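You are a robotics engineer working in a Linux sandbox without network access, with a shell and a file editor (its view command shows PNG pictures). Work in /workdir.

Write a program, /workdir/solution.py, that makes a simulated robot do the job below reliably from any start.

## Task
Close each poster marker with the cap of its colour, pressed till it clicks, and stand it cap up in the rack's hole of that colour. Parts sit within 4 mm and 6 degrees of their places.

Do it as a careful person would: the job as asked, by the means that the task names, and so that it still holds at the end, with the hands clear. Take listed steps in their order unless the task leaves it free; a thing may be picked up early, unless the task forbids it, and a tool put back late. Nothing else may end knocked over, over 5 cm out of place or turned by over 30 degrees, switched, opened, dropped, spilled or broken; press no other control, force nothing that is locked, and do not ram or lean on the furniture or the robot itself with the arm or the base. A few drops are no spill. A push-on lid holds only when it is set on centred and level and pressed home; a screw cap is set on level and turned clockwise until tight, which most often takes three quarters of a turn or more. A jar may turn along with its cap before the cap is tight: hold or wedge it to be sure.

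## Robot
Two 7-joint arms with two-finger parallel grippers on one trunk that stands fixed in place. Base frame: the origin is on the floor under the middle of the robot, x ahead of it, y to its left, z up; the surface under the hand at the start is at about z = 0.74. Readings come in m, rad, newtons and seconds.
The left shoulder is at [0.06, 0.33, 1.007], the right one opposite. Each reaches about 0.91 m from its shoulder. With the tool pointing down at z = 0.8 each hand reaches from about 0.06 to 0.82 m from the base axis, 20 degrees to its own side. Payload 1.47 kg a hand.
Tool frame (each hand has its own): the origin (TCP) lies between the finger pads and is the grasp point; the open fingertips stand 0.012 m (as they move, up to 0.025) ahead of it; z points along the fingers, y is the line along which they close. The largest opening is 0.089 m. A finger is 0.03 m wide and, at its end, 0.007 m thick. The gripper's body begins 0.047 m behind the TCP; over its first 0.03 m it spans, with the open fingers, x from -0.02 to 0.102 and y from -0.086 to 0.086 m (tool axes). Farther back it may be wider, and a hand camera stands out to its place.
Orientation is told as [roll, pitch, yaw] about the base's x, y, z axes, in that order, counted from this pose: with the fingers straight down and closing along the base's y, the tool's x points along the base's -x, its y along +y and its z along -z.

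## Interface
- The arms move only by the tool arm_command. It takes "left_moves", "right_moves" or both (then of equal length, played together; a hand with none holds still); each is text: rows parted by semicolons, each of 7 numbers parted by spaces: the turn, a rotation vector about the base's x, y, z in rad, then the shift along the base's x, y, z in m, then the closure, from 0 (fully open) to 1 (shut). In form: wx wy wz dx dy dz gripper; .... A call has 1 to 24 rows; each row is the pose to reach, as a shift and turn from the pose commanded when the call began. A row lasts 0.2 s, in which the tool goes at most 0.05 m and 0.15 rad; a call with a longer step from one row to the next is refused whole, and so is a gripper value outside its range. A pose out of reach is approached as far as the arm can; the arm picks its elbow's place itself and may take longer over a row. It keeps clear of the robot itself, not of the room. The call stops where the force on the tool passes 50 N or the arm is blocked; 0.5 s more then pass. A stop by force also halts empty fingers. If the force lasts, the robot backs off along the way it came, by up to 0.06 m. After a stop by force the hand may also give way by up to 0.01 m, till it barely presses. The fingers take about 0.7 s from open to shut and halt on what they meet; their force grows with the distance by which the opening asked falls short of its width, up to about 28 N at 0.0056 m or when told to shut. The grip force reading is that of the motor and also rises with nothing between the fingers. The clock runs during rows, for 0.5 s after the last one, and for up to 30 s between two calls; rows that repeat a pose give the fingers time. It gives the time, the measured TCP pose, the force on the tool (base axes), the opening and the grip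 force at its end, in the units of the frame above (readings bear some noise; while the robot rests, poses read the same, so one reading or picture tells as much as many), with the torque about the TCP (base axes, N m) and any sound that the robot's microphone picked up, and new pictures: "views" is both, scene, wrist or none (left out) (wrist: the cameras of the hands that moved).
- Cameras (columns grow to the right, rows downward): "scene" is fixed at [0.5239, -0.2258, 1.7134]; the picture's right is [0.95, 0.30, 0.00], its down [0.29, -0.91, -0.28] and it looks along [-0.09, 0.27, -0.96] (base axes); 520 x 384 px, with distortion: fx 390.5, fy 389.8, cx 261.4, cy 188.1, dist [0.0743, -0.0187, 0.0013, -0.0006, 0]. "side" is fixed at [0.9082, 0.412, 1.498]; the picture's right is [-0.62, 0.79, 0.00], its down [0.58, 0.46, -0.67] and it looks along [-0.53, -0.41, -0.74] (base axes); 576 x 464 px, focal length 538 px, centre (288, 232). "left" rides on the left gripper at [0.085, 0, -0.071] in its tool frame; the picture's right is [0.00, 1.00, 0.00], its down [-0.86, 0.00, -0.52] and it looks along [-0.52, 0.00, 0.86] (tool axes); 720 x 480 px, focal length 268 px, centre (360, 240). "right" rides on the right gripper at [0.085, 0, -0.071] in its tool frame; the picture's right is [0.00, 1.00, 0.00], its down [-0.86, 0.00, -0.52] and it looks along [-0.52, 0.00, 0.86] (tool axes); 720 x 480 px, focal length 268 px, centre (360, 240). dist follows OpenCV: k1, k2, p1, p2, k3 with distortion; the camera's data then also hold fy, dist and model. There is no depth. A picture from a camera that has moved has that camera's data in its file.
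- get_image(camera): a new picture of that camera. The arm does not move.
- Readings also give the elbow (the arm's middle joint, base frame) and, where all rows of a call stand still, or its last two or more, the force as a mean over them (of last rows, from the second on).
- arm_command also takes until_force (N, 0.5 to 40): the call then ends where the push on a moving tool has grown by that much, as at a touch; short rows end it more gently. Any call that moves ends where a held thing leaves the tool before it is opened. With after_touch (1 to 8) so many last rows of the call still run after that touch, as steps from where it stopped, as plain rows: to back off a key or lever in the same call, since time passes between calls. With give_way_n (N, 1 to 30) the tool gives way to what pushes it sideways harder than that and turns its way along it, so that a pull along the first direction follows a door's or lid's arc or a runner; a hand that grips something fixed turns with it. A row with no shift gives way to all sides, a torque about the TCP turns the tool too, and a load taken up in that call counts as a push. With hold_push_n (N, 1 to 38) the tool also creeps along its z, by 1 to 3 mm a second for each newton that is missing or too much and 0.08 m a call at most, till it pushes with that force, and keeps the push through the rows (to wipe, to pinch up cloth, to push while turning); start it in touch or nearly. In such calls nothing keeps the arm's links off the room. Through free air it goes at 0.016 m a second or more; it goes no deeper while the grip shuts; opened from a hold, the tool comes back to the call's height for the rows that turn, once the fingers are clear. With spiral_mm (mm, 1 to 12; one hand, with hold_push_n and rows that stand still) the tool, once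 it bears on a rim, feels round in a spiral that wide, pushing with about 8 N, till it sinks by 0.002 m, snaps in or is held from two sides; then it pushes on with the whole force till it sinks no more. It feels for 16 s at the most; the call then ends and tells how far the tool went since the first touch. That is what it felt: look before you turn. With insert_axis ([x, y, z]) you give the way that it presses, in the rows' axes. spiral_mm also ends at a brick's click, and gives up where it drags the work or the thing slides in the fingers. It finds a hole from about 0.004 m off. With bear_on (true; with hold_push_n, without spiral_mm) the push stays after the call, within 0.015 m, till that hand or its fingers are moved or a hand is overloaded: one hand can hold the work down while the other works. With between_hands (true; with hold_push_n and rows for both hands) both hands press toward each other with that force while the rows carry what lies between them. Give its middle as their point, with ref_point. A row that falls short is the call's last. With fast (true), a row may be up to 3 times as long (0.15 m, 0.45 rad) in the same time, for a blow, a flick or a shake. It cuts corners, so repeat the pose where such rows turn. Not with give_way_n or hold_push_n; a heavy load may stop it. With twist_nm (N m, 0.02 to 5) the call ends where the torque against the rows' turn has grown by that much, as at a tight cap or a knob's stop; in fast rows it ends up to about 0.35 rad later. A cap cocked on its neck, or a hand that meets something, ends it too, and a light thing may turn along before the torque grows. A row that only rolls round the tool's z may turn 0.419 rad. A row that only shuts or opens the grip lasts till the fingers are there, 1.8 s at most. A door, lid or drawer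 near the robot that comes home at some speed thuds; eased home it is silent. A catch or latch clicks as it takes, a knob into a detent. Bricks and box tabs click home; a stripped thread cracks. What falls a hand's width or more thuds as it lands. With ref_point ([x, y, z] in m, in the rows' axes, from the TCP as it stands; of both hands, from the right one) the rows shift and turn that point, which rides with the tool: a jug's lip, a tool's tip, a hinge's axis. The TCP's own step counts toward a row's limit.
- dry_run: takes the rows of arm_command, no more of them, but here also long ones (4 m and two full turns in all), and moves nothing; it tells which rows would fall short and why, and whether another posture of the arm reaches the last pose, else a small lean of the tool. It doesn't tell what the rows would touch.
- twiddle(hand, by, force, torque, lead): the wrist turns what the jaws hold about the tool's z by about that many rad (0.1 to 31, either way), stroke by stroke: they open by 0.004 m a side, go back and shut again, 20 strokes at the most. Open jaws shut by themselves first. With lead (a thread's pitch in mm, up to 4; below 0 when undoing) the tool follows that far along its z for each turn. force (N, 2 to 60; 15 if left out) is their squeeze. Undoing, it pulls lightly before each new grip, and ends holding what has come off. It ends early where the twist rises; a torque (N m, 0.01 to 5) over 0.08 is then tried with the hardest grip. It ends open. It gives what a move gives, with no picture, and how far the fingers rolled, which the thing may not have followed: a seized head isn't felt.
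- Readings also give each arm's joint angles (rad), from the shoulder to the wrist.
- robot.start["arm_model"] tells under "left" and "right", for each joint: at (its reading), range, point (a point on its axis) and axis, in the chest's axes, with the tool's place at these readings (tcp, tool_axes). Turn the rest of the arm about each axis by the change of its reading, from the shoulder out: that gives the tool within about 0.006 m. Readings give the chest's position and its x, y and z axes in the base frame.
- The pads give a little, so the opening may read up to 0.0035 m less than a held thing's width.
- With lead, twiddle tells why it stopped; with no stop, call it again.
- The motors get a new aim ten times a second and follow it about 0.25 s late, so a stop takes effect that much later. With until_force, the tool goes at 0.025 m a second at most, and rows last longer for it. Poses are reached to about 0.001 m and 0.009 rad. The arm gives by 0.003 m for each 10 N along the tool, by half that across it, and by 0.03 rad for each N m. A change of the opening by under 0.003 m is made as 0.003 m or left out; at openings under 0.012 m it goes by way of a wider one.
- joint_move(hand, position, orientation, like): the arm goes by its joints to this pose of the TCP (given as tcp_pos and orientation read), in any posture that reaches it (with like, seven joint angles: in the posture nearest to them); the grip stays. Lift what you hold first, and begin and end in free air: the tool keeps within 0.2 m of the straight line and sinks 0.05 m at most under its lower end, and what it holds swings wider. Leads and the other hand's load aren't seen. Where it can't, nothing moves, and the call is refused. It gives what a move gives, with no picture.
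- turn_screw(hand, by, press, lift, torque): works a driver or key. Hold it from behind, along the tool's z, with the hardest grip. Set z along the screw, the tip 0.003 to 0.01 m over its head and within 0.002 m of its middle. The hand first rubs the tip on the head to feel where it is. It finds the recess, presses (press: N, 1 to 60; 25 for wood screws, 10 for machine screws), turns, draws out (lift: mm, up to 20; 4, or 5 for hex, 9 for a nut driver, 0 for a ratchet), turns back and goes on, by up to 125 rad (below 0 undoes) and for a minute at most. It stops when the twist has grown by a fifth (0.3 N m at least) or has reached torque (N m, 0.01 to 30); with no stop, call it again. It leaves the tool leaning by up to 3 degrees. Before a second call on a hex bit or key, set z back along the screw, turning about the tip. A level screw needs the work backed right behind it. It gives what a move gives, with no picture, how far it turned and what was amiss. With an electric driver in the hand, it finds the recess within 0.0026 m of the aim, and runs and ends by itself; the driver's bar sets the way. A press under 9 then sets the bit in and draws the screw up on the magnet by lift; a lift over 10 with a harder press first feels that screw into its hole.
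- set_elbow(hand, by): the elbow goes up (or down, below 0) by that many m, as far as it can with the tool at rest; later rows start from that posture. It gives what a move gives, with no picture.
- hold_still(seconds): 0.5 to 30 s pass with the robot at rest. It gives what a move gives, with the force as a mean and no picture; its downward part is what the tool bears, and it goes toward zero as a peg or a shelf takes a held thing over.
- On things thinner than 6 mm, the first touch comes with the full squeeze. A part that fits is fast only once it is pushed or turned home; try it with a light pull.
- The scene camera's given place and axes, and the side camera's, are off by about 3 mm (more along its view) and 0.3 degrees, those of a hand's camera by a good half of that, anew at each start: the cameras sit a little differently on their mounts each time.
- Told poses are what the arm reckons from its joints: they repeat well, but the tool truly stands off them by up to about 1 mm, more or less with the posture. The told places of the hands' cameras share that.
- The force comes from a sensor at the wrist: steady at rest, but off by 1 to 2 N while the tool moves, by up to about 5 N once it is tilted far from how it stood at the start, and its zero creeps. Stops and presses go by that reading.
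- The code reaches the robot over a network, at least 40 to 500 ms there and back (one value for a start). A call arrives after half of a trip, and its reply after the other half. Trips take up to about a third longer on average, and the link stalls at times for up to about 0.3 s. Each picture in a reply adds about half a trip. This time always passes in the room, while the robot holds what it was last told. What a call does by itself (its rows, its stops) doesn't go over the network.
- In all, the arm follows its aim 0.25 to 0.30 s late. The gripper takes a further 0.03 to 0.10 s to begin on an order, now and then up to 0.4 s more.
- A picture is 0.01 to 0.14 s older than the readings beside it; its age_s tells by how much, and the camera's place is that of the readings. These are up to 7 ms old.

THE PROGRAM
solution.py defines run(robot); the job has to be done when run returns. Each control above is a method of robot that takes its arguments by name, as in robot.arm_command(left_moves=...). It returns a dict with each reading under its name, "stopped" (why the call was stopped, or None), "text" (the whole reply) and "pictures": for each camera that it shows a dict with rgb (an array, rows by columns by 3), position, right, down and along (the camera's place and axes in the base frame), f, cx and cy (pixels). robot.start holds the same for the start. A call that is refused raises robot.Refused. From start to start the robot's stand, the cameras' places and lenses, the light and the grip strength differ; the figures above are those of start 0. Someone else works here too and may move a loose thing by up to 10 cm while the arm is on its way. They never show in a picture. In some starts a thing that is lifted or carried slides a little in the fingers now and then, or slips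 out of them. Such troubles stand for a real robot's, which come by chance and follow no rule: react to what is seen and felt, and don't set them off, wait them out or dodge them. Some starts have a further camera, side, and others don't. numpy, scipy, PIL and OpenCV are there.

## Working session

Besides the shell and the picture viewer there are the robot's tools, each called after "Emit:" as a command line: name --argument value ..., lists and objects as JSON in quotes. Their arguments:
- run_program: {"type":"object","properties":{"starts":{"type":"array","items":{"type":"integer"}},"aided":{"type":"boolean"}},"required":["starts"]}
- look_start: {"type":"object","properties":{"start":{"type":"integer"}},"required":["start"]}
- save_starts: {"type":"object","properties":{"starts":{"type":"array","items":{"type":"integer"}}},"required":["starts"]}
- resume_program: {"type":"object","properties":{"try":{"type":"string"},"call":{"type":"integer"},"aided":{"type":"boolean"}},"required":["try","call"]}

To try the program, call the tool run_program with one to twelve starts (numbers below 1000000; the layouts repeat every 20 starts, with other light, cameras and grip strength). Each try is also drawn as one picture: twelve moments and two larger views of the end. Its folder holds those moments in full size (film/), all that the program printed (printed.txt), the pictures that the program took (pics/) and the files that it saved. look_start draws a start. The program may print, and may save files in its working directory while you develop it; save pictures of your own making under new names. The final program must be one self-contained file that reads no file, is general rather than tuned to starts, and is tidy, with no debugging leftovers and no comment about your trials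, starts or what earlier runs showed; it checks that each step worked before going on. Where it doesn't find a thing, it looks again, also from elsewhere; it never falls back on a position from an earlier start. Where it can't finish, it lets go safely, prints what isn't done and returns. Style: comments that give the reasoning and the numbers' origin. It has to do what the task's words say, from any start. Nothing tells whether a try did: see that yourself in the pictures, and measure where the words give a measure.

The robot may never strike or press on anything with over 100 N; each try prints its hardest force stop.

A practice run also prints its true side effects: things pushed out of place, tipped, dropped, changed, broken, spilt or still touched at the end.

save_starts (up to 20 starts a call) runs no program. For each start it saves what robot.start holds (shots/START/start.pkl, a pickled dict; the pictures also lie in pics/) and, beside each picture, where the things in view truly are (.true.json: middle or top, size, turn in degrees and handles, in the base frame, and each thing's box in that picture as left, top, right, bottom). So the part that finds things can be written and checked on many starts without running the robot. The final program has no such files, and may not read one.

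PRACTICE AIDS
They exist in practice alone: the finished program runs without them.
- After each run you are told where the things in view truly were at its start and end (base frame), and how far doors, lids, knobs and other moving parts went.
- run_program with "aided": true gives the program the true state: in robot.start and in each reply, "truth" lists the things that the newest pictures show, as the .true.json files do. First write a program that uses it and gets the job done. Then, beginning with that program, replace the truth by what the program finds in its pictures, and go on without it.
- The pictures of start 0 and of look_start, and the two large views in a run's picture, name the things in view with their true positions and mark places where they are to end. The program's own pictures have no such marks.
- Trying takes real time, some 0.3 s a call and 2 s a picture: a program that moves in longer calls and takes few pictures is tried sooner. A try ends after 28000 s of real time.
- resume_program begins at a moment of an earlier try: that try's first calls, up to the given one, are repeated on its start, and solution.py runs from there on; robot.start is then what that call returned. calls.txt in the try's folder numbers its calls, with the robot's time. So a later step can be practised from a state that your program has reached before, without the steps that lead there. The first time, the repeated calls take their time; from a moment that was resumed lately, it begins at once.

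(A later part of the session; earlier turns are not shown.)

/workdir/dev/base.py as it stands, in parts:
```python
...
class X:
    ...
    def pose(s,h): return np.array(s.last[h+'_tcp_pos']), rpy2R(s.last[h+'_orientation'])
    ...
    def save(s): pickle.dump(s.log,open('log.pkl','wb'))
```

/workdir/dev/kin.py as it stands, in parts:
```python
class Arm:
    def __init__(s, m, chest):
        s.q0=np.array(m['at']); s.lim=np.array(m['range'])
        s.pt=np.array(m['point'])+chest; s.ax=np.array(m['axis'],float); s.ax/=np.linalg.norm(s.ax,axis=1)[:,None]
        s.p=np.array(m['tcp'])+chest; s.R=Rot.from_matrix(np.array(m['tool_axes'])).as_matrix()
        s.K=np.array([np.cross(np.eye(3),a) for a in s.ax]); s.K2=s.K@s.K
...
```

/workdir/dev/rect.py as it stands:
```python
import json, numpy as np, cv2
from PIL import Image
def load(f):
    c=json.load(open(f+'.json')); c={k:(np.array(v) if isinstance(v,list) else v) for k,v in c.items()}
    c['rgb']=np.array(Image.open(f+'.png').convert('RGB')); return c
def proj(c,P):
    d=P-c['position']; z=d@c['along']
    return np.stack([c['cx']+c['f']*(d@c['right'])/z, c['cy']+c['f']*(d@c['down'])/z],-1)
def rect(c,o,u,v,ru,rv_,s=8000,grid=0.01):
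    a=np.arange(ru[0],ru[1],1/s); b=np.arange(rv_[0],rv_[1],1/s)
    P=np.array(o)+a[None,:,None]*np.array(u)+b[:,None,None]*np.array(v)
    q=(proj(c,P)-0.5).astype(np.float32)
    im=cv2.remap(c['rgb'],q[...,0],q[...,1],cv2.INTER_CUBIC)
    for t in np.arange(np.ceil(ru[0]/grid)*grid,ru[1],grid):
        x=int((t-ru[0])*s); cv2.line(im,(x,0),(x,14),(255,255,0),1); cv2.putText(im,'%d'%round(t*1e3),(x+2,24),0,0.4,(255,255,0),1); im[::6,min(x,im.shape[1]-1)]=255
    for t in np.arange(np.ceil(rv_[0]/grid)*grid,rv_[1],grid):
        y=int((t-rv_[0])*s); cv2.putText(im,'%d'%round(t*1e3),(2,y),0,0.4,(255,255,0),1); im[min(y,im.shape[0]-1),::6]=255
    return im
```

View /workdir/a.png

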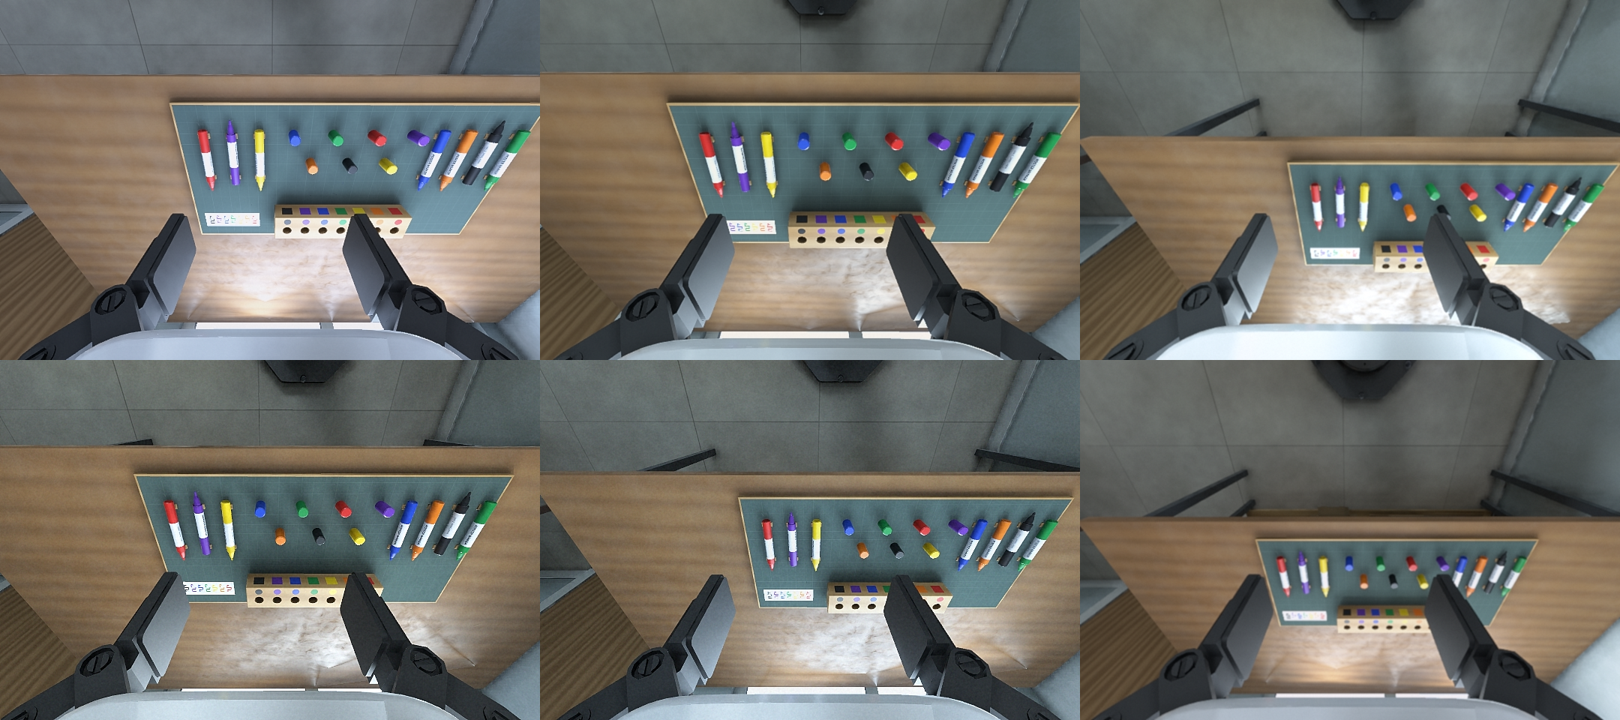

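```bash
mkdir -p /workdir/src; cd /workdir; cat > src/a_geometry.py <<'EOF'
"""Close each poster marker with its cap and stand it in the rack's hole of its colour.

One hand takes the marker across its barrel, the other takes the cap from above. They meet in the air, where each
hand's camera sees both parts, and press them together till the click is heard. The marker is then passed into a grip
from which the camera sees both its butt and the rack, and is stood in its hole. Every part is looked at just before
it is touched, and every step is checked; a part that was moved or has dropped is looked for again.

Lengths are in metres, angles in radians, forces in newtons; positions are in the base frame unless said otherwise.
"""
import cv2
import numpy as np
from scipy.spatial.transform import Rotation

HANDS = ("left", "right")
OTHER = {"left": "right", "right": "left"}
UP = np.array([0.0, 0.0, 1.0])
DEG = np.pi / 180

# The parts' sizes, measured in rectified pictures of the hand cameras. A profile lists the pieces of a round body as
# (from, to, radius at from, radius at to, is label), counted from the marker's butt or from the cap's mouth.
BARREL_R, SHOULDER, MARKER_L = 0.0080, 0.1050, 0.1280
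CAP_R, CAP_L = 0.0090, 0.0340
LABEL = (0.0400, 0.0910)
BARREL = [(0.0, 0.001, 0.0072, BARREL_R, False), (0.001, LABEL[0], BARREL_R, BARREL_R, False),
          (LABEL[0], LABEL[1], BARREL_R, BARREL_R, True), (LABEL[1], SHOULDER, BARREL_R, BARREL_R, False)]
NIB = [(SHOULDER, 0.113, 0.0058, 0.0050, False), (0.113, 0.1205, 0.0050, 0.0031, False),
       (0.1205, 0.1265, 0.0022, 0.0020, False), (0.1265, MARKER_L, 0.0020, 0.0009, False)]
CAP = [(0.0, CAP_L - 0.001, CAP_R, CAP_R, False), (CAP_L - 0.001, CAP_L, CAP_R, CAP_R - 0.001, False)]
PROFILE = {"marker": np.array(BARREL + NIB, float), "cap": np.array(CAP, float),
           "closed": np.array(BARREL + [(a + SHOULDER, b + SHOULDER, *rest) for a, b, *rest in CAP], float)}

# The rack, in its own frame: the origin is the middle hole's mouth, x points from the colour dots to the holes.
HOLES, PITCH, HOLE_R, HOLE_DEPTH = 7, 0.038, 0.0097, 0.040
DOT_X, DOT_R = -0.024, 0.0075
RACK_MIDDLE, RACK_HALF = np.array([-0.007, 0.0, -0.023]), np.array([0.030, 0.140, 0.023])
TABLE_Z = 0.74        # given as "about"; the true heights come from the rack's fit and from touch
BOARD_RISE = 0.009    # the work board's face above the table

FULL_OPENING = 0.089


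class Trouble(Exception):
    """A step did not work out; the job looks again and goes on from what it then finds."""


# ---------------------------------------------------------------------------------------------------------- geometry

def unit(v):
    v = np.asarray(v, float)
    return v / np.maximum(np.linalg.norm(v, axis=-1, keepdims=True), 1e-12)


def dot(a, b):
    return np.sum(a * b, axis=-1)


def across(v, axis):
    """The part of v at right angles to a unit axis."""
    return v - axis * dot(v, axis)[..., None]


def turn(rotvec):
    return Rotation.from_rotvec(rotvec).as_matrix()


def turn_between(R_from, R_to):
    """Rotation vector, in base axes, that takes one orientation to another."""
    return Rotation.from_matrix(R_to @ np.swapaxes(R_from, -1, -2)).as_rotvec()


def swing(a, b):
    """Rotation vector of the shortest turn that takes direction a to direction b."""
    c = np.cross(a, b)
    return unit(c) * np.arctan2(np.linalg.norm(c), a @ b)


def frame(first, second):
    """Right-handed axes (as columns): the first along `first`, the second as near `second` as can be."""
    first, second = np.broadcast_arrays(unit(first), np.asarray(second, float))
    second = unit(across(second, first))
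    return np.stack([first, second, np.cross(first, second)], axis=-1)


def level(azimuth):
    azimuth = np.asarray(azimuth, float)
    return np.stack([np.cos(azimuth), np.sin(azimuth), 0 * azimuth], axis=-1)


def around(axis, angles):
    """Unit vectors at right angles to an axis, at the given angles round it."""
    F = frame(axis, np.where(np.abs(axis[..., 2:]) < 0.9, UP, level(0.0)))
    angles = np.asarray(angles, float)[..., None]
    return F[..., 1] * np.cos(angles) + F[..., 2] * np.sin(angles)


def apply(R, v):
    return (R @ np.asarray(v, float)[..., None])[..., 0]


FINGERS_DOWN = np.diag([-1.0, 1.0, -1.0])   # the tool's axes at roll = pitch = yaw = 0


def from_angles(angles):
    return Rotation.from_euler("xyz", angles).as_matrix() @ FINGERS_DOWN


def to_angles(R):
    """Roll, pitch and yaw. The roll is solved last, which stays exact where the tool is level (pitch 90 degrees)."""
    M = R @ FINGERS_DOWN
    yaw, pitch = np.arctan2(M[1, 0], M[0, 0]), np.arctan2(-M[2, 0], np.hypot(M[0, 0], M[1, 0]))
    rest = Rotation.from_euler("xyz", [0.0, pitch, yaw]).as_matrix().T @ M
    return [float(np.arctan2(rest[2, 1], rest[1, 1])), float(pitch), float(yaw)]


class Rod:
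    """The place of a round part: a point (the marker's butt, the cap's mouth) and the axis from there on."""

    def __init__(self, base, axis):
        self.base, self.axis = np.asarray(base, float), unit(axis)

    def at(self, s):
        return self.base + self.axis * s

    def carried(self, p, R):
        """From a tool's frame into the base frame."""
        return Rod(p + apply(R, self.base), apply(R, self.axis))

    def seen_from(self, p, R):
        """From the base frame into a tool's frame."""
        return Rod(R.T @ (self.base - p), R.T @ self.axis)

    def slid(self, s):
        return Rod(self.at(s), self.axis)


def grip_of(s, ahead, angle):
    """A rod in the tool's frame, whose point s lies `ahead` of the TCP. At angle 0 its axis points back into the
    gripper, at +90 degrees to the camera's side, at -90 degrees away from it."""
    axis = np.array([np.sin(angle), 0.0, -np.cos(angle)])
    return Rod(np.array([0.0, 0.0, ahead]) - axis * s, axis)


def tool_for(grip, rod, closing):
    """The tool pose(s) that put a gripped rod on `rod`, with the fingers closing along `closing`."""
    R = frame(rod.axis, closing) @ frame(grip.axis, [0.0, 1.0, 0.0]).T
    return rod.base - apply(R, grip.base), R


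# --------------------------------------------------------------------------------------------------- the robot's shape

def finger_joint(opening):
    """Where a finger hangs on its 55 mm parallel links, (y, z) in the tool frame. With the tip 61 mm further on, this
    gives the stated 12 mm (open) to 25 mm (shut) of fingertip ahead of the TCP."""
    y = opening / 2 + 0.026
    return y, -0.091 + np.sqrt(0.055 ** 2 - (y - 0.035) ** 2)


def fingertip(opening):
    return finger_joint(opening)[1] + 0.061


def hand_balls(opening):
    """The hand as balls (x, y, z, radius) in the tool frame: from the stated sizes and from pictures of it."""
    y, z = finger_joint(opening)
    pad, tip = opening / 2, fingertip(opening)
    half = []
    for k in range(6):
        r = 0.0035 + 0.0007 * k
        half += [(x * (0.015 - r), pad + r, tip - 0.0035 - 0.0075 * k, r) for x in (-1, -0.33, 0.33, 1)]
    for x in (-0.007, 0.007):
        half += [(x, pad + 0.014, z + 0.012, 0.010), (x, y, z, 0.010), (x, y - 0.014, z + 0.004, 0.010),
                 (x, 0.6 * y + 0.019, z - 0.016, 0.012), (x, 0.3 * y + 0.033, z - 0.032, 0.014)]
    half += [(0, 0.033, -0.067, 0.022), (0, 0.011, -0.067, 0.022), (0, 0.025, -0.090, 0.029)]
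    middle = [(0, 0, -0.095, 0.034), (0, 0, -0.120, 0.042), (0, 0, -0.150, 0.043), (0, 0, -0.185, 0.046),
              (0, 0, -0.220, 0.050), (0.050, 0, -0.108, 0.012), (0.068, 0, -0.098, 0.012), (0.092, 0, -0.083, 0.027)]
    half = np.array(half)
    return np.vstack([half, half * [1, -1, 1, 1], middle])


def rod_balls(kind, rod):
    length = PROFILE[kind][-1, 1]
    s = np.linspace(0.007, length - 0.007, int(length / 0.009))[:, None]
    return np.c_[rod.at(s), np.full(len(s), CAP_R)]


def placed(balls, p, R):
    """Balls of the tool frame at one or many tool poses."""
    centres = p[..., None, :] + balls[:, :3] @ np.swapaxes(R, -1, -2)
    return np.concatenate([centres, np.broadcast_to(balls[:, 3:], centres.shape[:-1] + (1,))], axis=-1)


def ball_gap(a, b):
    """The least gap between two sets of balls, for each of many poses."""
    A, B = a[..., :3], b[..., :3]
    square = dot(A, A)[..., :, None] + dot(B, B)[..., None, :] - 2 * A @ np.swapaxes(B, -1, -2)
    gap = np.sqrt(np.maximum(square, 0)) - a[..., :, None, 3] - b[..., None, :, 3]
    return gap.min(axis=(-1, -2))


class Arm:
    """Kinematics of one arm, from robot.start["arm_model"], for many postures at once."""
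    # A posture with the elbow up and the wrist bent; joint 1 is counted toward the middle on both arms.
    EASY = np.array([0.45, 0.35, -0.15, 1.9, 0.0, 0.8, 0.0])

    def __init__(self, model, chest, chest_axes):
        self.zero, self.range = np.array(model["at"]), np.array(model["range"])
        self.points = chest + np.array(model["point"]) @ chest_axes
        self.axes = unit(np.array(model["axis"]) @ chest_axes)
        self.tcp = chest + np.array(model["tcp"]) @ chest_axes
        self.tool = Rotation.from_matrix((np.array(model["tool_axes"]) @ chest_axes).T).as_matrix()
        self.shoulder = self.points[0]
        self.skew = np.array([np.cross(np.eye(3), a) for a in self.axes])

    def forward(self, Q):
        """TCP, tool axes, and each joint's point and axis."""
        change = Q - self.zero
        R, t = np.broadcast_to(np.eye(3), (len(Q), 3, 3)), np.zeros((len(Q), 3))
        points, axes = np.empty((len(Q), 7, 3)), np.empty((len(Q), 7, 3))
        for j, K in enumerate(self.skew):
            points[:, j], axes[:, j] = R @ self.points[j] + t, R @ self.axes[j]
            a = change[:, j, None, None]
            R = R @ (np.eye(3) + np.sin(a) * K + (1 - np.cos(a)) * (K @ K))
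            t = points[:, j] - R @ self.points[j]
        return R @ self.tcp + t, R @ self.tool, points, axes

    def links(self, points):
        """The upper arm, forearm and wrist as balls; their radii are taken generously from the pictures."""
        shoulder, elbow, wrist = points[:, 0], points[:, 3], points[:, 5]
        chain = [(0.5 * (shoulder + elbow), 0.08), (elbow, 0.08), (wrist, 0.06)]
        chain += [(elbow + f * (wrist - elbow), 0.075 - 0.015 * f) for f in (0.25, 0.5, 0.75)]
        return np.stack([np.c_[c, np.full(len(c), r)] for c, r in chain], axis=1)

    def strain(self, Q):
        """How awkward postures are: near a joint's end, elbow low or stretched, wrist straight (ill conditioned)."""
        room = np.minimum(Q - self.range[:, 0], self.range[:, 1] - Q)
        return (np.sum(8 * np.maximum(0.45 - room, 0) ** 2, axis=1) + 0.6 * (Q[:, 2] - self.EASY[2]) ** 2
                + 0.1 * (Q[:, 0] - self.EASY[0]) ** 2 + 0.04 * Q[:, 4] ** 2
                + 4 * np.maximum(0.4 - np.abs(Q[:, 5]), 0) ** 2 + 2 * np.maximum(0.9 - Q[:, 3], 0) ** 2)

    def inverse(self, p, R, Q, relax=False, steps=14):
        """Damped least squares from the postures Q. With relax, the spare joint is used to lessen the strain."""
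        Q = np.array(Q, float)
        for step in range(steps + 1):
            at, axes_now, points, axes = self.forward(Q)
            error = np.c_[p - at, 0.3 * turn_between(axes_now, R)]
            if step == steps:
                room = np.minimum(Q - self.range[:, 0], self.range[:, 1] - Q).min(axis=1)
                return Q, (np.linalg.norm(error, axis=1) < 0.001) & (room > 0.07)
            Jt = np.concatenate([np.cross(axes, at[:, None] - points), 0.3 * axes], axis=2)
            J = np.swapaxes(Jt, 1, 2)
            pull = np.zeros_like(Q)
            if relax and step < steps - 4:
                slope = np.stack([self.strain(Q + 0.01 * e) - self.strain(Q - 0.01 * e) for e in np.eye(7)], axis=1)
                pull = np.clip(-0.15 * slope / 0.02, -0.2, 0.2)
            move = pull + apply(Jt, np.linalg.solve(J @ Jt + 1e-4 * np.eye(6), (error - apply(J, pull))[..., None])[..., 0])
            Q += move * np.minimum(1, 0.5 / np.abs(move).max(axis=1, initial=1e-9))[:, None]
            if relax:
                Q[:, 6] = (Q[:, 6] + np.pi) % (2 * np.pi) - np.pi
            Q[:, :6] = np.clip(Q[:, :6], self.range[:6, 0], self.range[:6, 1])

    def postures(self, p, R):
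        """The easiest posture for each of many tool poses, and its strain (infinite where there is none)."""
        seeds = np.repeat(self.EASY[None], 3, axis=0)
        seeds[:, 4] = (0.0, 1.5, -1.5)
        Q, P, RR = np.tile(seeds, (len(p), 1)), np.repeat(p, 3, axis=0), np.repeat(R, 3, axis=0)
        _, axes_now, _, axes = self.forward(Q)
        x_now, x_asked, spin = axes_now[:, :, 0], RR[:, :, 0], axes[:, 6]
        Q[:, 6] += np.arctan2(dot(np.cross(x_now, x_asked), spin), dot(x_now, x_asked))
        Q, solved = self.inverse(P, RR, Q, relax=True, steps=24)
        strain = np.where(solved, self.strain(Q), np.inf).reshape(-1, 3)
        best = strain.argmin(axis=1)
        return Q.reshape(-1, 3, 7)[np.arange(len(p)), best], strain.min(axis=1)
EOF
cat > dev/t_geo.py <<'EOF'
import sys,pickle,time; sys.path.insert(0,'dev')
exec(open('src/a_geometry.py').read())
from rect import proj
from PIL import Image
np.set_printoptions(precision=3,suppress=True,linewidth=200)
d=pickle.load(open('shots/0/start.pkl','rb'))
arms={h:Arm(d['arm_model'][h],np.array(d['chest position']),np.array(d['chest axes'])) for h in HANDS}
L=pickle.load(open('runs/003_start0/log.pkl','rb'))
for r in L[:20:4]:
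  for h in HANDS:
    if h+'_tcp_pos' in r:
        p,R,P,A=arms[h].forward(np.array([r[h+'_joint angles']])); print(h,(p[0]-r[h+'_tcp_pos'])*1e3,turn_between(R[0],from_angles(r[h+'_orientation'])))
rng=np.random.default_rng(0); n=300
p=np.c_[rng.uniform(.45,.75,n),rng.uniform(-.1,.3,n),rng.uniform(.8,.95,n)]; R=turn(rng.normal(0,.4,(n,3)))@turn(UP*rng.uniform(-3,3,n)[:,None])@FINGERS_DOWN
t=time.time(); Q,s=arms['left'].postures(p,R); print(time.time()-t,np.isfinite(s).mean(),np.median(s))
st=None; out=[]
for i,r in enumerate(L):
    if 'left_tcp_pos' in r: st=r
    for c,pic in r['pictures'].items():
        if c in HANDS and i>=14:
            im=cv2.resize(pic['rgb'],None,fx=1,fy=1)
            for h in HANDS:
                B=placed(hand_balls(st[h+'_opening']),np.array(st[h+'_tcp_pos']),from_angles(st[h+'_orientation']))
                B=np.vstack([B,arms[h].links(arms[h].forward(np.array([st[h+'_joint angles']]))[2])[0]])
                for b in B:
                    z=(b[:3]-pic['position'])@pic['along']
                    if z>b[3]*1.2:
                        ax=unit(b[:3]-pic['position']); ring=b[:3]+b[3]*around(ax,np.linspace(0,6.28,24))
                        cv2.polylines(im,[proj(pic,ring).astype(np.int32)],True,(0,255,0) if h==c else (255,0,255),1)
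            out.append(im)
print(len(out)); Image.fromarray(np.vstack([np.hstack([out[1],out[2]]),np.hstack([out[4],out[7]])])).save('a.png')
EOF
python3 dev/t_geo.py
```

```text
left [-0.253  0.055 -0.526] [-0.001 -0.002 -0.001]
right [ 0.006  0.34  -0.014] [-0.001  0.001 -0.001]
left [0.33  0.002 0.192] [-0.001  0.001  0.001]
right [0.076 0.464 0.512] [-0.002  0.002 -0.001]
left [-0.449  1.356 -0.853] [-0.    -0.002 -0.002]
right [-0.163 -0.04  -0.035] [ 0.     0.001 -0.002]
left [ 0.458  0.837 -0.015] [-0.001  0.001 -0.   ]
right [-0.433  0.479 -0.175] [-0.    -0.001 -0.001]
0.09359025955200195 0.7733333333333333 0.04186390318624628
7Traceback (most recent call last):
  File "/workdir/dev/t_geo.py", line 31, in <module>
    print(len(out)); Image.fromarray(np.vstack([np.hstack([out[1],out[2]]),np.hstack([out[4],out[7]])])).save('a.png')
                                                                                             ~~~^^^
IndexError: list index out of range
```

View /workdir/a.png

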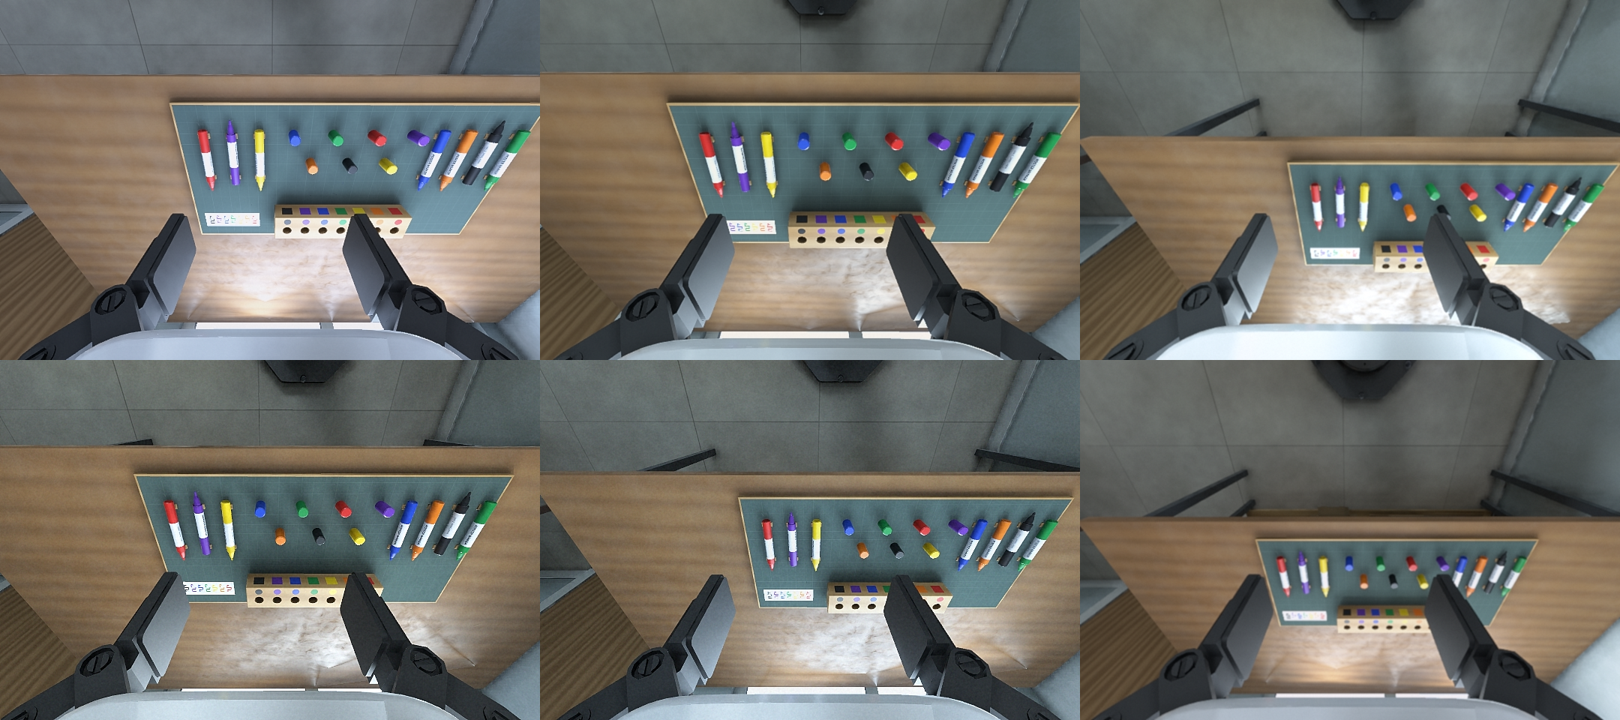

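```bash
cd /workdir; ls; cat src/a_geometry.py
```

```text
a.png
all.txt
b.png
dev
pics
runs
shots
solution.py
src
start0
"""Close each poster marker with its cap and stand it in the rack's hole of its colour.

One hand takes the marker across its barrel, the other takes the cap from above. They meet in the air, where each
hand's camera sees both parts, and press them together till the click is heard. The marker is then passed into a grip
from which the camera sees both its butt and the rack, and is stood in its hole. Every part is looked at just before
it is touched, and every step is checked; a part that was moved or has dropped is looked for again.

Lengths are in metres, angles in radians, forces in newtons; positions are in the base frame unless said otherwise.
"""
import cv2
import numpy as np
from scipy.spatial.transform import Rotation

HANDS = ("left", "right")
OTHER = {"left": "right", "right": "left"}
UP = np.array([0.0, 0.0, 1.0])
DEG = np.pi / 180

# The parts' sizes, measured in rectified pictures of the hand cameras. A profile lists the pieces of a round body as
# (from, to, radius at from, radius at to, is label), counted from the marker's butt or from the cap's mouth.
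BARREL_R, SHOULDER, MARKER_L = 0.0080, 0.1050, 0.1280
CAP_R, CAP_L = 0.0090, 0.0340
LABEL = (0.0400, 0.0910)
BARREL = [(0.0, 0.001, 0.0072, BARREL_R, False), (0.001, LABEL[0], BARREL_R, BARREL_R, False),
          (LABEL[0], LABEL[1], BARREL_R, BARREL_R, True), (LABEL[1], SHOULDER, BARREL_R, BARREL_R, False)]
NIB = [(SHOULDER, 0.113, 0.0058, 0.0050, False), (0.113, 0.1205, 0.0050, 0.0031, False),
       (0.1205, 0.1265, 0.0022, 0.0020, False), (0.1265, MARKER_L, 0.0020, 0.0009, False)]
CAP = [(0.0, CAP_L - 0.001, CAP_R, CAP_R, False), (CAP_L - 0.001, CAP_L, CAP_R, CAP_R - 0.001, False)]
PROFILE = {"marker": np.array(BARREL + NIB, float), "cap": np.array(CAP, float),
           "closed": np.array(BARREL + [(a + SHOULDER, b + SHOULDER, *rest) for a, b, *rest in CAP], float)}

# The rack, in its own frame: the origin is the middle hole's mouth, x points from the colour dots to the holes.
HOLES, PITCH, HOLE_R, HOLE_DEPTH = 7, 0.038, 0.0097, 0.040
DOT_X, DOT_R = -0.024, 0.0075
RACK_MIDDLE, RACK_HALF = np.array([-0.007, 0.0, -0.023]), np.array([0.030, 0.140, 0.023])
TABLE_Z = 0.74        # given as "about"; the true heights come from the rack's fit and from touch
BOARD_RISE = 0.009    # the work board's face above the table

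FULL_OPENING = 0.089


class Trouble(Exception):
    """A step did not work out; the job looks again and goes on from what it then finds."""


# ---------------------------------------------------------------------------------------------------------- geometry

def unit(v):
    v = np.asarray(v, float)
    return v / np.maximum(np.linalg.norm(v, axis=-1, keepdims=True), 1e-12)


def dot(a, b):
    return np.sum(a * b, axis=-1)


def across(v, axis):
    """The part of v at right angles to a unit axis."""
    return v - axis * dot(v, axis)[..., None]


def turn(rotvec):
    return Rotation.from_rotvec(rotvec).as_matrix()


def turn_between(R_from, R_to):
    """Rotation vector, in base axes, that takes one orientation to another."""
    return Rotation.from_matrix(R_to @ np.swapaxes(R_from, -1, -2)).as_rotvec()


def swing(a, b):
    """Rotation vector of the shortest turn that takes direction a to direction b."""
    c = np.cross(a, b)
    return unit(c) * np.arctan2(np.linalg.norm(c), a @ b)


def frame(first, second):
    """Right-handed axes (as columns): the first along `first`, the second as near `second` as can be."""
    first, second = np.broadcast_arrays(unit(first), np.asarray(second, float))
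    second = unit(across(second, first))
    return np.stack([first, second, np.cross(first, second)], axis=-1)


def level(azimuth):
    azimuth = np.asarray(azimuth, float)
    return np.stack([np.cos(azimuth), np.sin(azimuth), 0 * azimuth], axis=-1)


def around(axis, angles):
    """Unit vectors at right angles to an axis, at the given angles round it."""
    F = frame(axis, np.where(np.abs(axis[..., 2:]) < 0.9, UP, level(0.0)))
    angles = np.asarray(angles, float)[..., None]
    return F[..., 1] * np.cos(angles) + F[..., 2] * np.sin(angles)


def apply(R, v):
    return (R @ np.asarray(v, float)[..., None])[..., 0]


FINGERS_DOWN = np.diag([-1.0, 1.0, -1.0])   # the tool's axes at roll = pitch = yaw = 0


def from_angles(angles):
    return Rotation.from_euler("xyz", angles).as_matrix() @ FINGERS_DOWN


def to_angles(R):
    """Roll, pitch and yaw. The roll is solved last, which stays exact where the tool is level (pitch 90 degrees)."""
    M = R @ FINGERS_DOWN
    yaw, pitch = np.arctan2(M[1, 0], M[0, 0]), np.arctan2(-M[2, 0], np.hypot(M[0, 0], M[1, 0]))
    rest = Rotation.from_euler("xyz", [0.0, pitch, yaw]).as_matrix().T @ M
    return [float(np.arctan2(rest[2, 1], rest[1, 1])), float(pitch), float(yaw)]


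class Rod:
    """The place of a round part: a point (the marker's butt, the cap's mouth) and the axis from there on."""

    def __init__(self, base, axis):
        self.base, self.axis = np.asarray(base, float), unit(axis)

    def at(self, s):
        return self.base + self.axis * s

    def carried(self, p, R):
        """From a tool's frame into the base frame."""
        return Rod(p + apply(R, self.base), apply(R, self.axis))

    def seen_from(self, p, R):
        """From the base frame into a tool's frame."""
        return Rod(R.T @ (self.base - p), R.T @ self.axis)

    def slid(self, s):
        return Rod(self.at(s), self.axis)


def grip_of(s, ahead, angle):
    """A rod in the tool's frame, whose point s lies `ahead` of the TCP. At angle 0 its axis points back into the
    gripper, at +90 degrees to the camera's side, at -90 degrees away from it."""
    axis = np.array([np.sin(angle), 0.0, -np.cos(angle)])
    return Rod(np.array([0.0, 0.0, ahead]) - axis * s, axis)


def tool_for(grip, rod, closing):
    """The tool pose(s) that put a gripped rod on `rod`, with the fingers closing along `closing`."""
    R = frame(rod.axis, closing) @ frame(grip.axis, [0.0, 1.0, 0.0]).T
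    return rod.base - apply(R, grip.base), R


# --------------------------------------------------------------------------------------------------- the robot's shape

def finger_joint(opening):
    """Where a finger hangs on its 55 mm parallel links, (y, z) in the tool frame. With the tip 61 mm further on, this
    gives the stated 12 mm (open) to 25 mm (shut) of fingertip ahead of the TCP."""
    y = opening / 2 + 0.026
    return y, -0.091 + np.sqrt(0.055 ** 2 - (y - 0.035) ** 2)


def fingertip(opening):
    return finger_joint(opening)[1] + 0.061


def hand_balls(opening):
    """The hand as balls (x, y, z, radius) in the tool frame: from the stated sizes and from pictures of it."""
    y, z = finger_joint(opening)
    pad, tip = opening / 2, fingertip(opening)
    half = []
    for k in range(6):
        r = 0.0035 + 0.0007 * k
        half += [(x * (0.015 - r), pad + r, tip - 0.0035 - 0.0075 * k, r) for x in (-1, -0.33, 0.33, 1)]
    for x in (-0.007, 0.007):
        half += [(x, pad + 0.014, z + 0.012, 0.010), (x, y, z, 0.010), (x, y - 0.014, z + 0.004, 0.010),
                 (x, 0.6 * y + 0.019, z - 0.016, 0.012), (x, 0.3 * y + 0.033, z - 0.032, 0.014)]
    half += [(0, 0.033, -0.067, 0.022), (0, 0.011, -0.067, 0.022), (0, 0.025, -0.090, 0.029)]
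    middle = [(0, 0, -0.095, 0.034), (0, 0, -0.120, 0.042), (0, 0, -0.150, 0.043), (0, 0, -0.185, 0.046),
              (0, 0, -0.220, 0.050), (0.050, 0, -0.108, 0.012), (0.068, 0, -0.098, 0.012), (0.092, 0, -0.083, 0.027)]
    half = np.array(half)
    return np.vstack([half, half * [1, -1, 1, 1], middle])


def rod_balls(kind, rod):
    length = PROFILE[kind][-1, 1]
    s = np.linspace(0.007, length - 0.007, int(length / 0.009))[:, None]
    return np.c_[rod.at(s), np.full(len(s), CAP_R)]


def placed(balls, p, R):
    """Balls of the tool frame at one or many tool poses."""
    centres = p[..., None, :] + balls[:, :3] @ np.swapaxes(R, -1, -2)
    return np.concatenate([centres, np.broadcast_to(balls[:, 3:], centres.shape[:-1] + (1,))], axis=-1)


def ball_gap(a, b):
    """The least gap between two sets of balls, for each of many poses."""
    A, B = a[..., :3], b[..., :3]
    square = dot(A, A)[..., :, None] + dot(B, B)[..., None, :] - 2 * A @ np.swapaxes(B, -1, -2)
    gap = np.sqrt(np.maximum(square, 0)) - a[..., :, None, 3] - b[..., None, :, 3]
    return gap.min(axis=(-1, -2))


class Arm:
    """Kinematics of one arm, from robot.start["arm_model"], for many postures at once."""
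    # A posture with the elbow up and the wrist bent; joint 1 is counted toward the middle on both arms.
    EASY = np.array([0.45, 0.35, -0.15, 1.9, 0.0, 0.8, 0.0])

    def __init__(self, model, chest, chest_axes):
        self.zero, self.range = np.array(model["at"]), np.array(model["range"])
        self.points = chest + np.array(model["point"]) @ chest_axes
        self.axes = unit(np.array(model["axis"]) @ chest_axes)
        self.tcp = chest + np.array(model["tcp"]) @ chest_axes
        self.tool = Rotation.from_matrix((np.array(model["tool_axes"]) @ chest_axes).T).as_matrix()
        self.shoulder = self.points[0]
        self.skew = np.array([np.cross(np.eye(3), a) for a in self.axes])

    def forward(self, Q):
        """TCP, tool axes, and each joint's point and axis."""
        change = Q - self.zero
        R, t = np.broadcast_to(np.eye(3), (len(Q), 3, 3)), np.zeros((len(Q), 3))
        points, axes = np.empty((len(Q), 7, 3)), np.empty((len(Q), 7, 3))
        for j, K in enumerate(self.skew):
            points[:, j], axes[:, j] = R @ self.points[j] + t, R @ self.axes[j]
            a = change[:, j, None, None]
            R = R @ (np.eye(3) + np.sin(a) * K + (1 - np.cos(a)) * (K @ K))
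            t = points[:, j] - R @ self.points[j]
        return R @ self.tcp + t, R @ self.tool, points, axes

    def links(self, points):
        """The upper arm, forearm and wrist as balls; their radii are taken generously from the pictures."""
        shoulder, elbow, wrist = points[:, 0], points[:, 3], points[:, 5]
        chain = [(0.5 * (shoulder + elbow), 0.08), (elbow, 0.08), (wrist, 0.06)]
        chain += [(elbow + f * (wrist - elbow), 0.075 - 0.015 * f) for f in (0.25, 0.5, 0.75)]
        return np.stack([np.c_[c, np.full(len(c), r)] for c, r in chain], axis=1)

    def strain(self, Q):
        """How awkward postures are: near a joint's end, elbow low or stretched, wrist straight (ill conditioned)."""
        room = np.minimum(Q - self.range[:, 0], self.range[:, 1] - Q)
        return (np.sum(8 * np.maximum(0.45 - room, 0) ** 2, axis=1) + 0.6 * (Q[:, 2] - self.EASY[2]) ** 2
                + 0.1 * (Q[:, 0] - self.EASY[0]) ** 2 + 0.04 * Q[:, 4] ** 2
                + 4 * np.maximum(0.4 - np.abs(Q[:, 5]), 0) ** 2 + 2 * np.maximum(0.9 - Q[:, 3], 0) ** 2)

    def inverse(self, p, R, Q, relax=False, steps=14):
        """Damped least squares from the postures Q. With relax, the spare joint is used to lessen the strain."""
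        Q = np.array(Q, float)
        for step in range(steps + 1):
            at, axes_now, points, axes = self.forward(Q)
            error = np.c_[p - at, 0.3 * turn_between(axes_now, R)]
            if step == steps:
                room = np.minimum(Q - self.range[:, 0], self.range[:, 1] - Q).min(axis=1)
                return Q, (np.linalg.norm(error, axis=1) < 0.001) & (room > 0.07)
            Jt = np.concatenate([np.cross(axes, at[:, None] - points), 0.3 * axes], axis=2)
            J = np.swapaxes(Jt, 1, 2)
            pull = np.zeros_like(Q)
            if relax and step < steps - 4:
                slope = np.stack([self.strain(Q + 0.01 * e) - self.strain(Q - 0.01 * e) for e in np.eye(7)], axis=1)
                pull = np.clip(-0.15 * slope / 0.02, -0.2, 0.2)
            move = pull + apply(Jt, np.linalg.solve(J @ Jt + 1e-4 * np.eye(6), (error - apply(J, pull))[..., None])[..., 0])
            Q += move * np.minimum(1, 0.5 / np.abs(move).max(axis=1, initial=1e-9))[:, None]
            if relax:
                Q[:, 6] = (Q[:, 6] + np.pi) % (2 * np.pi) - np.pi
            Q[:, :6] = np.clip(Q[:, :6], self.range[:6, 0], self.range[:6, 1])

    def postures(self, p, R):
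        """The easiest posture for each of many tool poses, and its strain (infinite where there is none)."""
        seeds = np.repeat(self.EASY[None], 3, axis=0)
        seeds[:, 4] = (0.0, 1.5, -1.5)
        Q, P, RR = np.tile(seeds, (len(p), 1)), np.repeat(p, 3, axis=0), np.repeat(R, 3, axis=0)
        _, axes_now, _, axes = self.forward(Q)
        x_now, x_asked, spin = axes_now[:, :, 0], RR[:, :, 0], axes[:, 6]
        Q[:, 6] += np.arctan2(dot(np.cross(x_now, x_asked), spin), dot(x_now, x_asked))
        Q, solved = self.inverse(P, RR, Q, relax=True, steps=24)
        strain = np.where(solved, self.strain(Q), np.inf).reshape(-1, 3)
        best = strain.argmin(axis=1)
        return Q.reshape(-1, 3, 7)[np.arange(len(p)), best], strain.min(axis=1)
```

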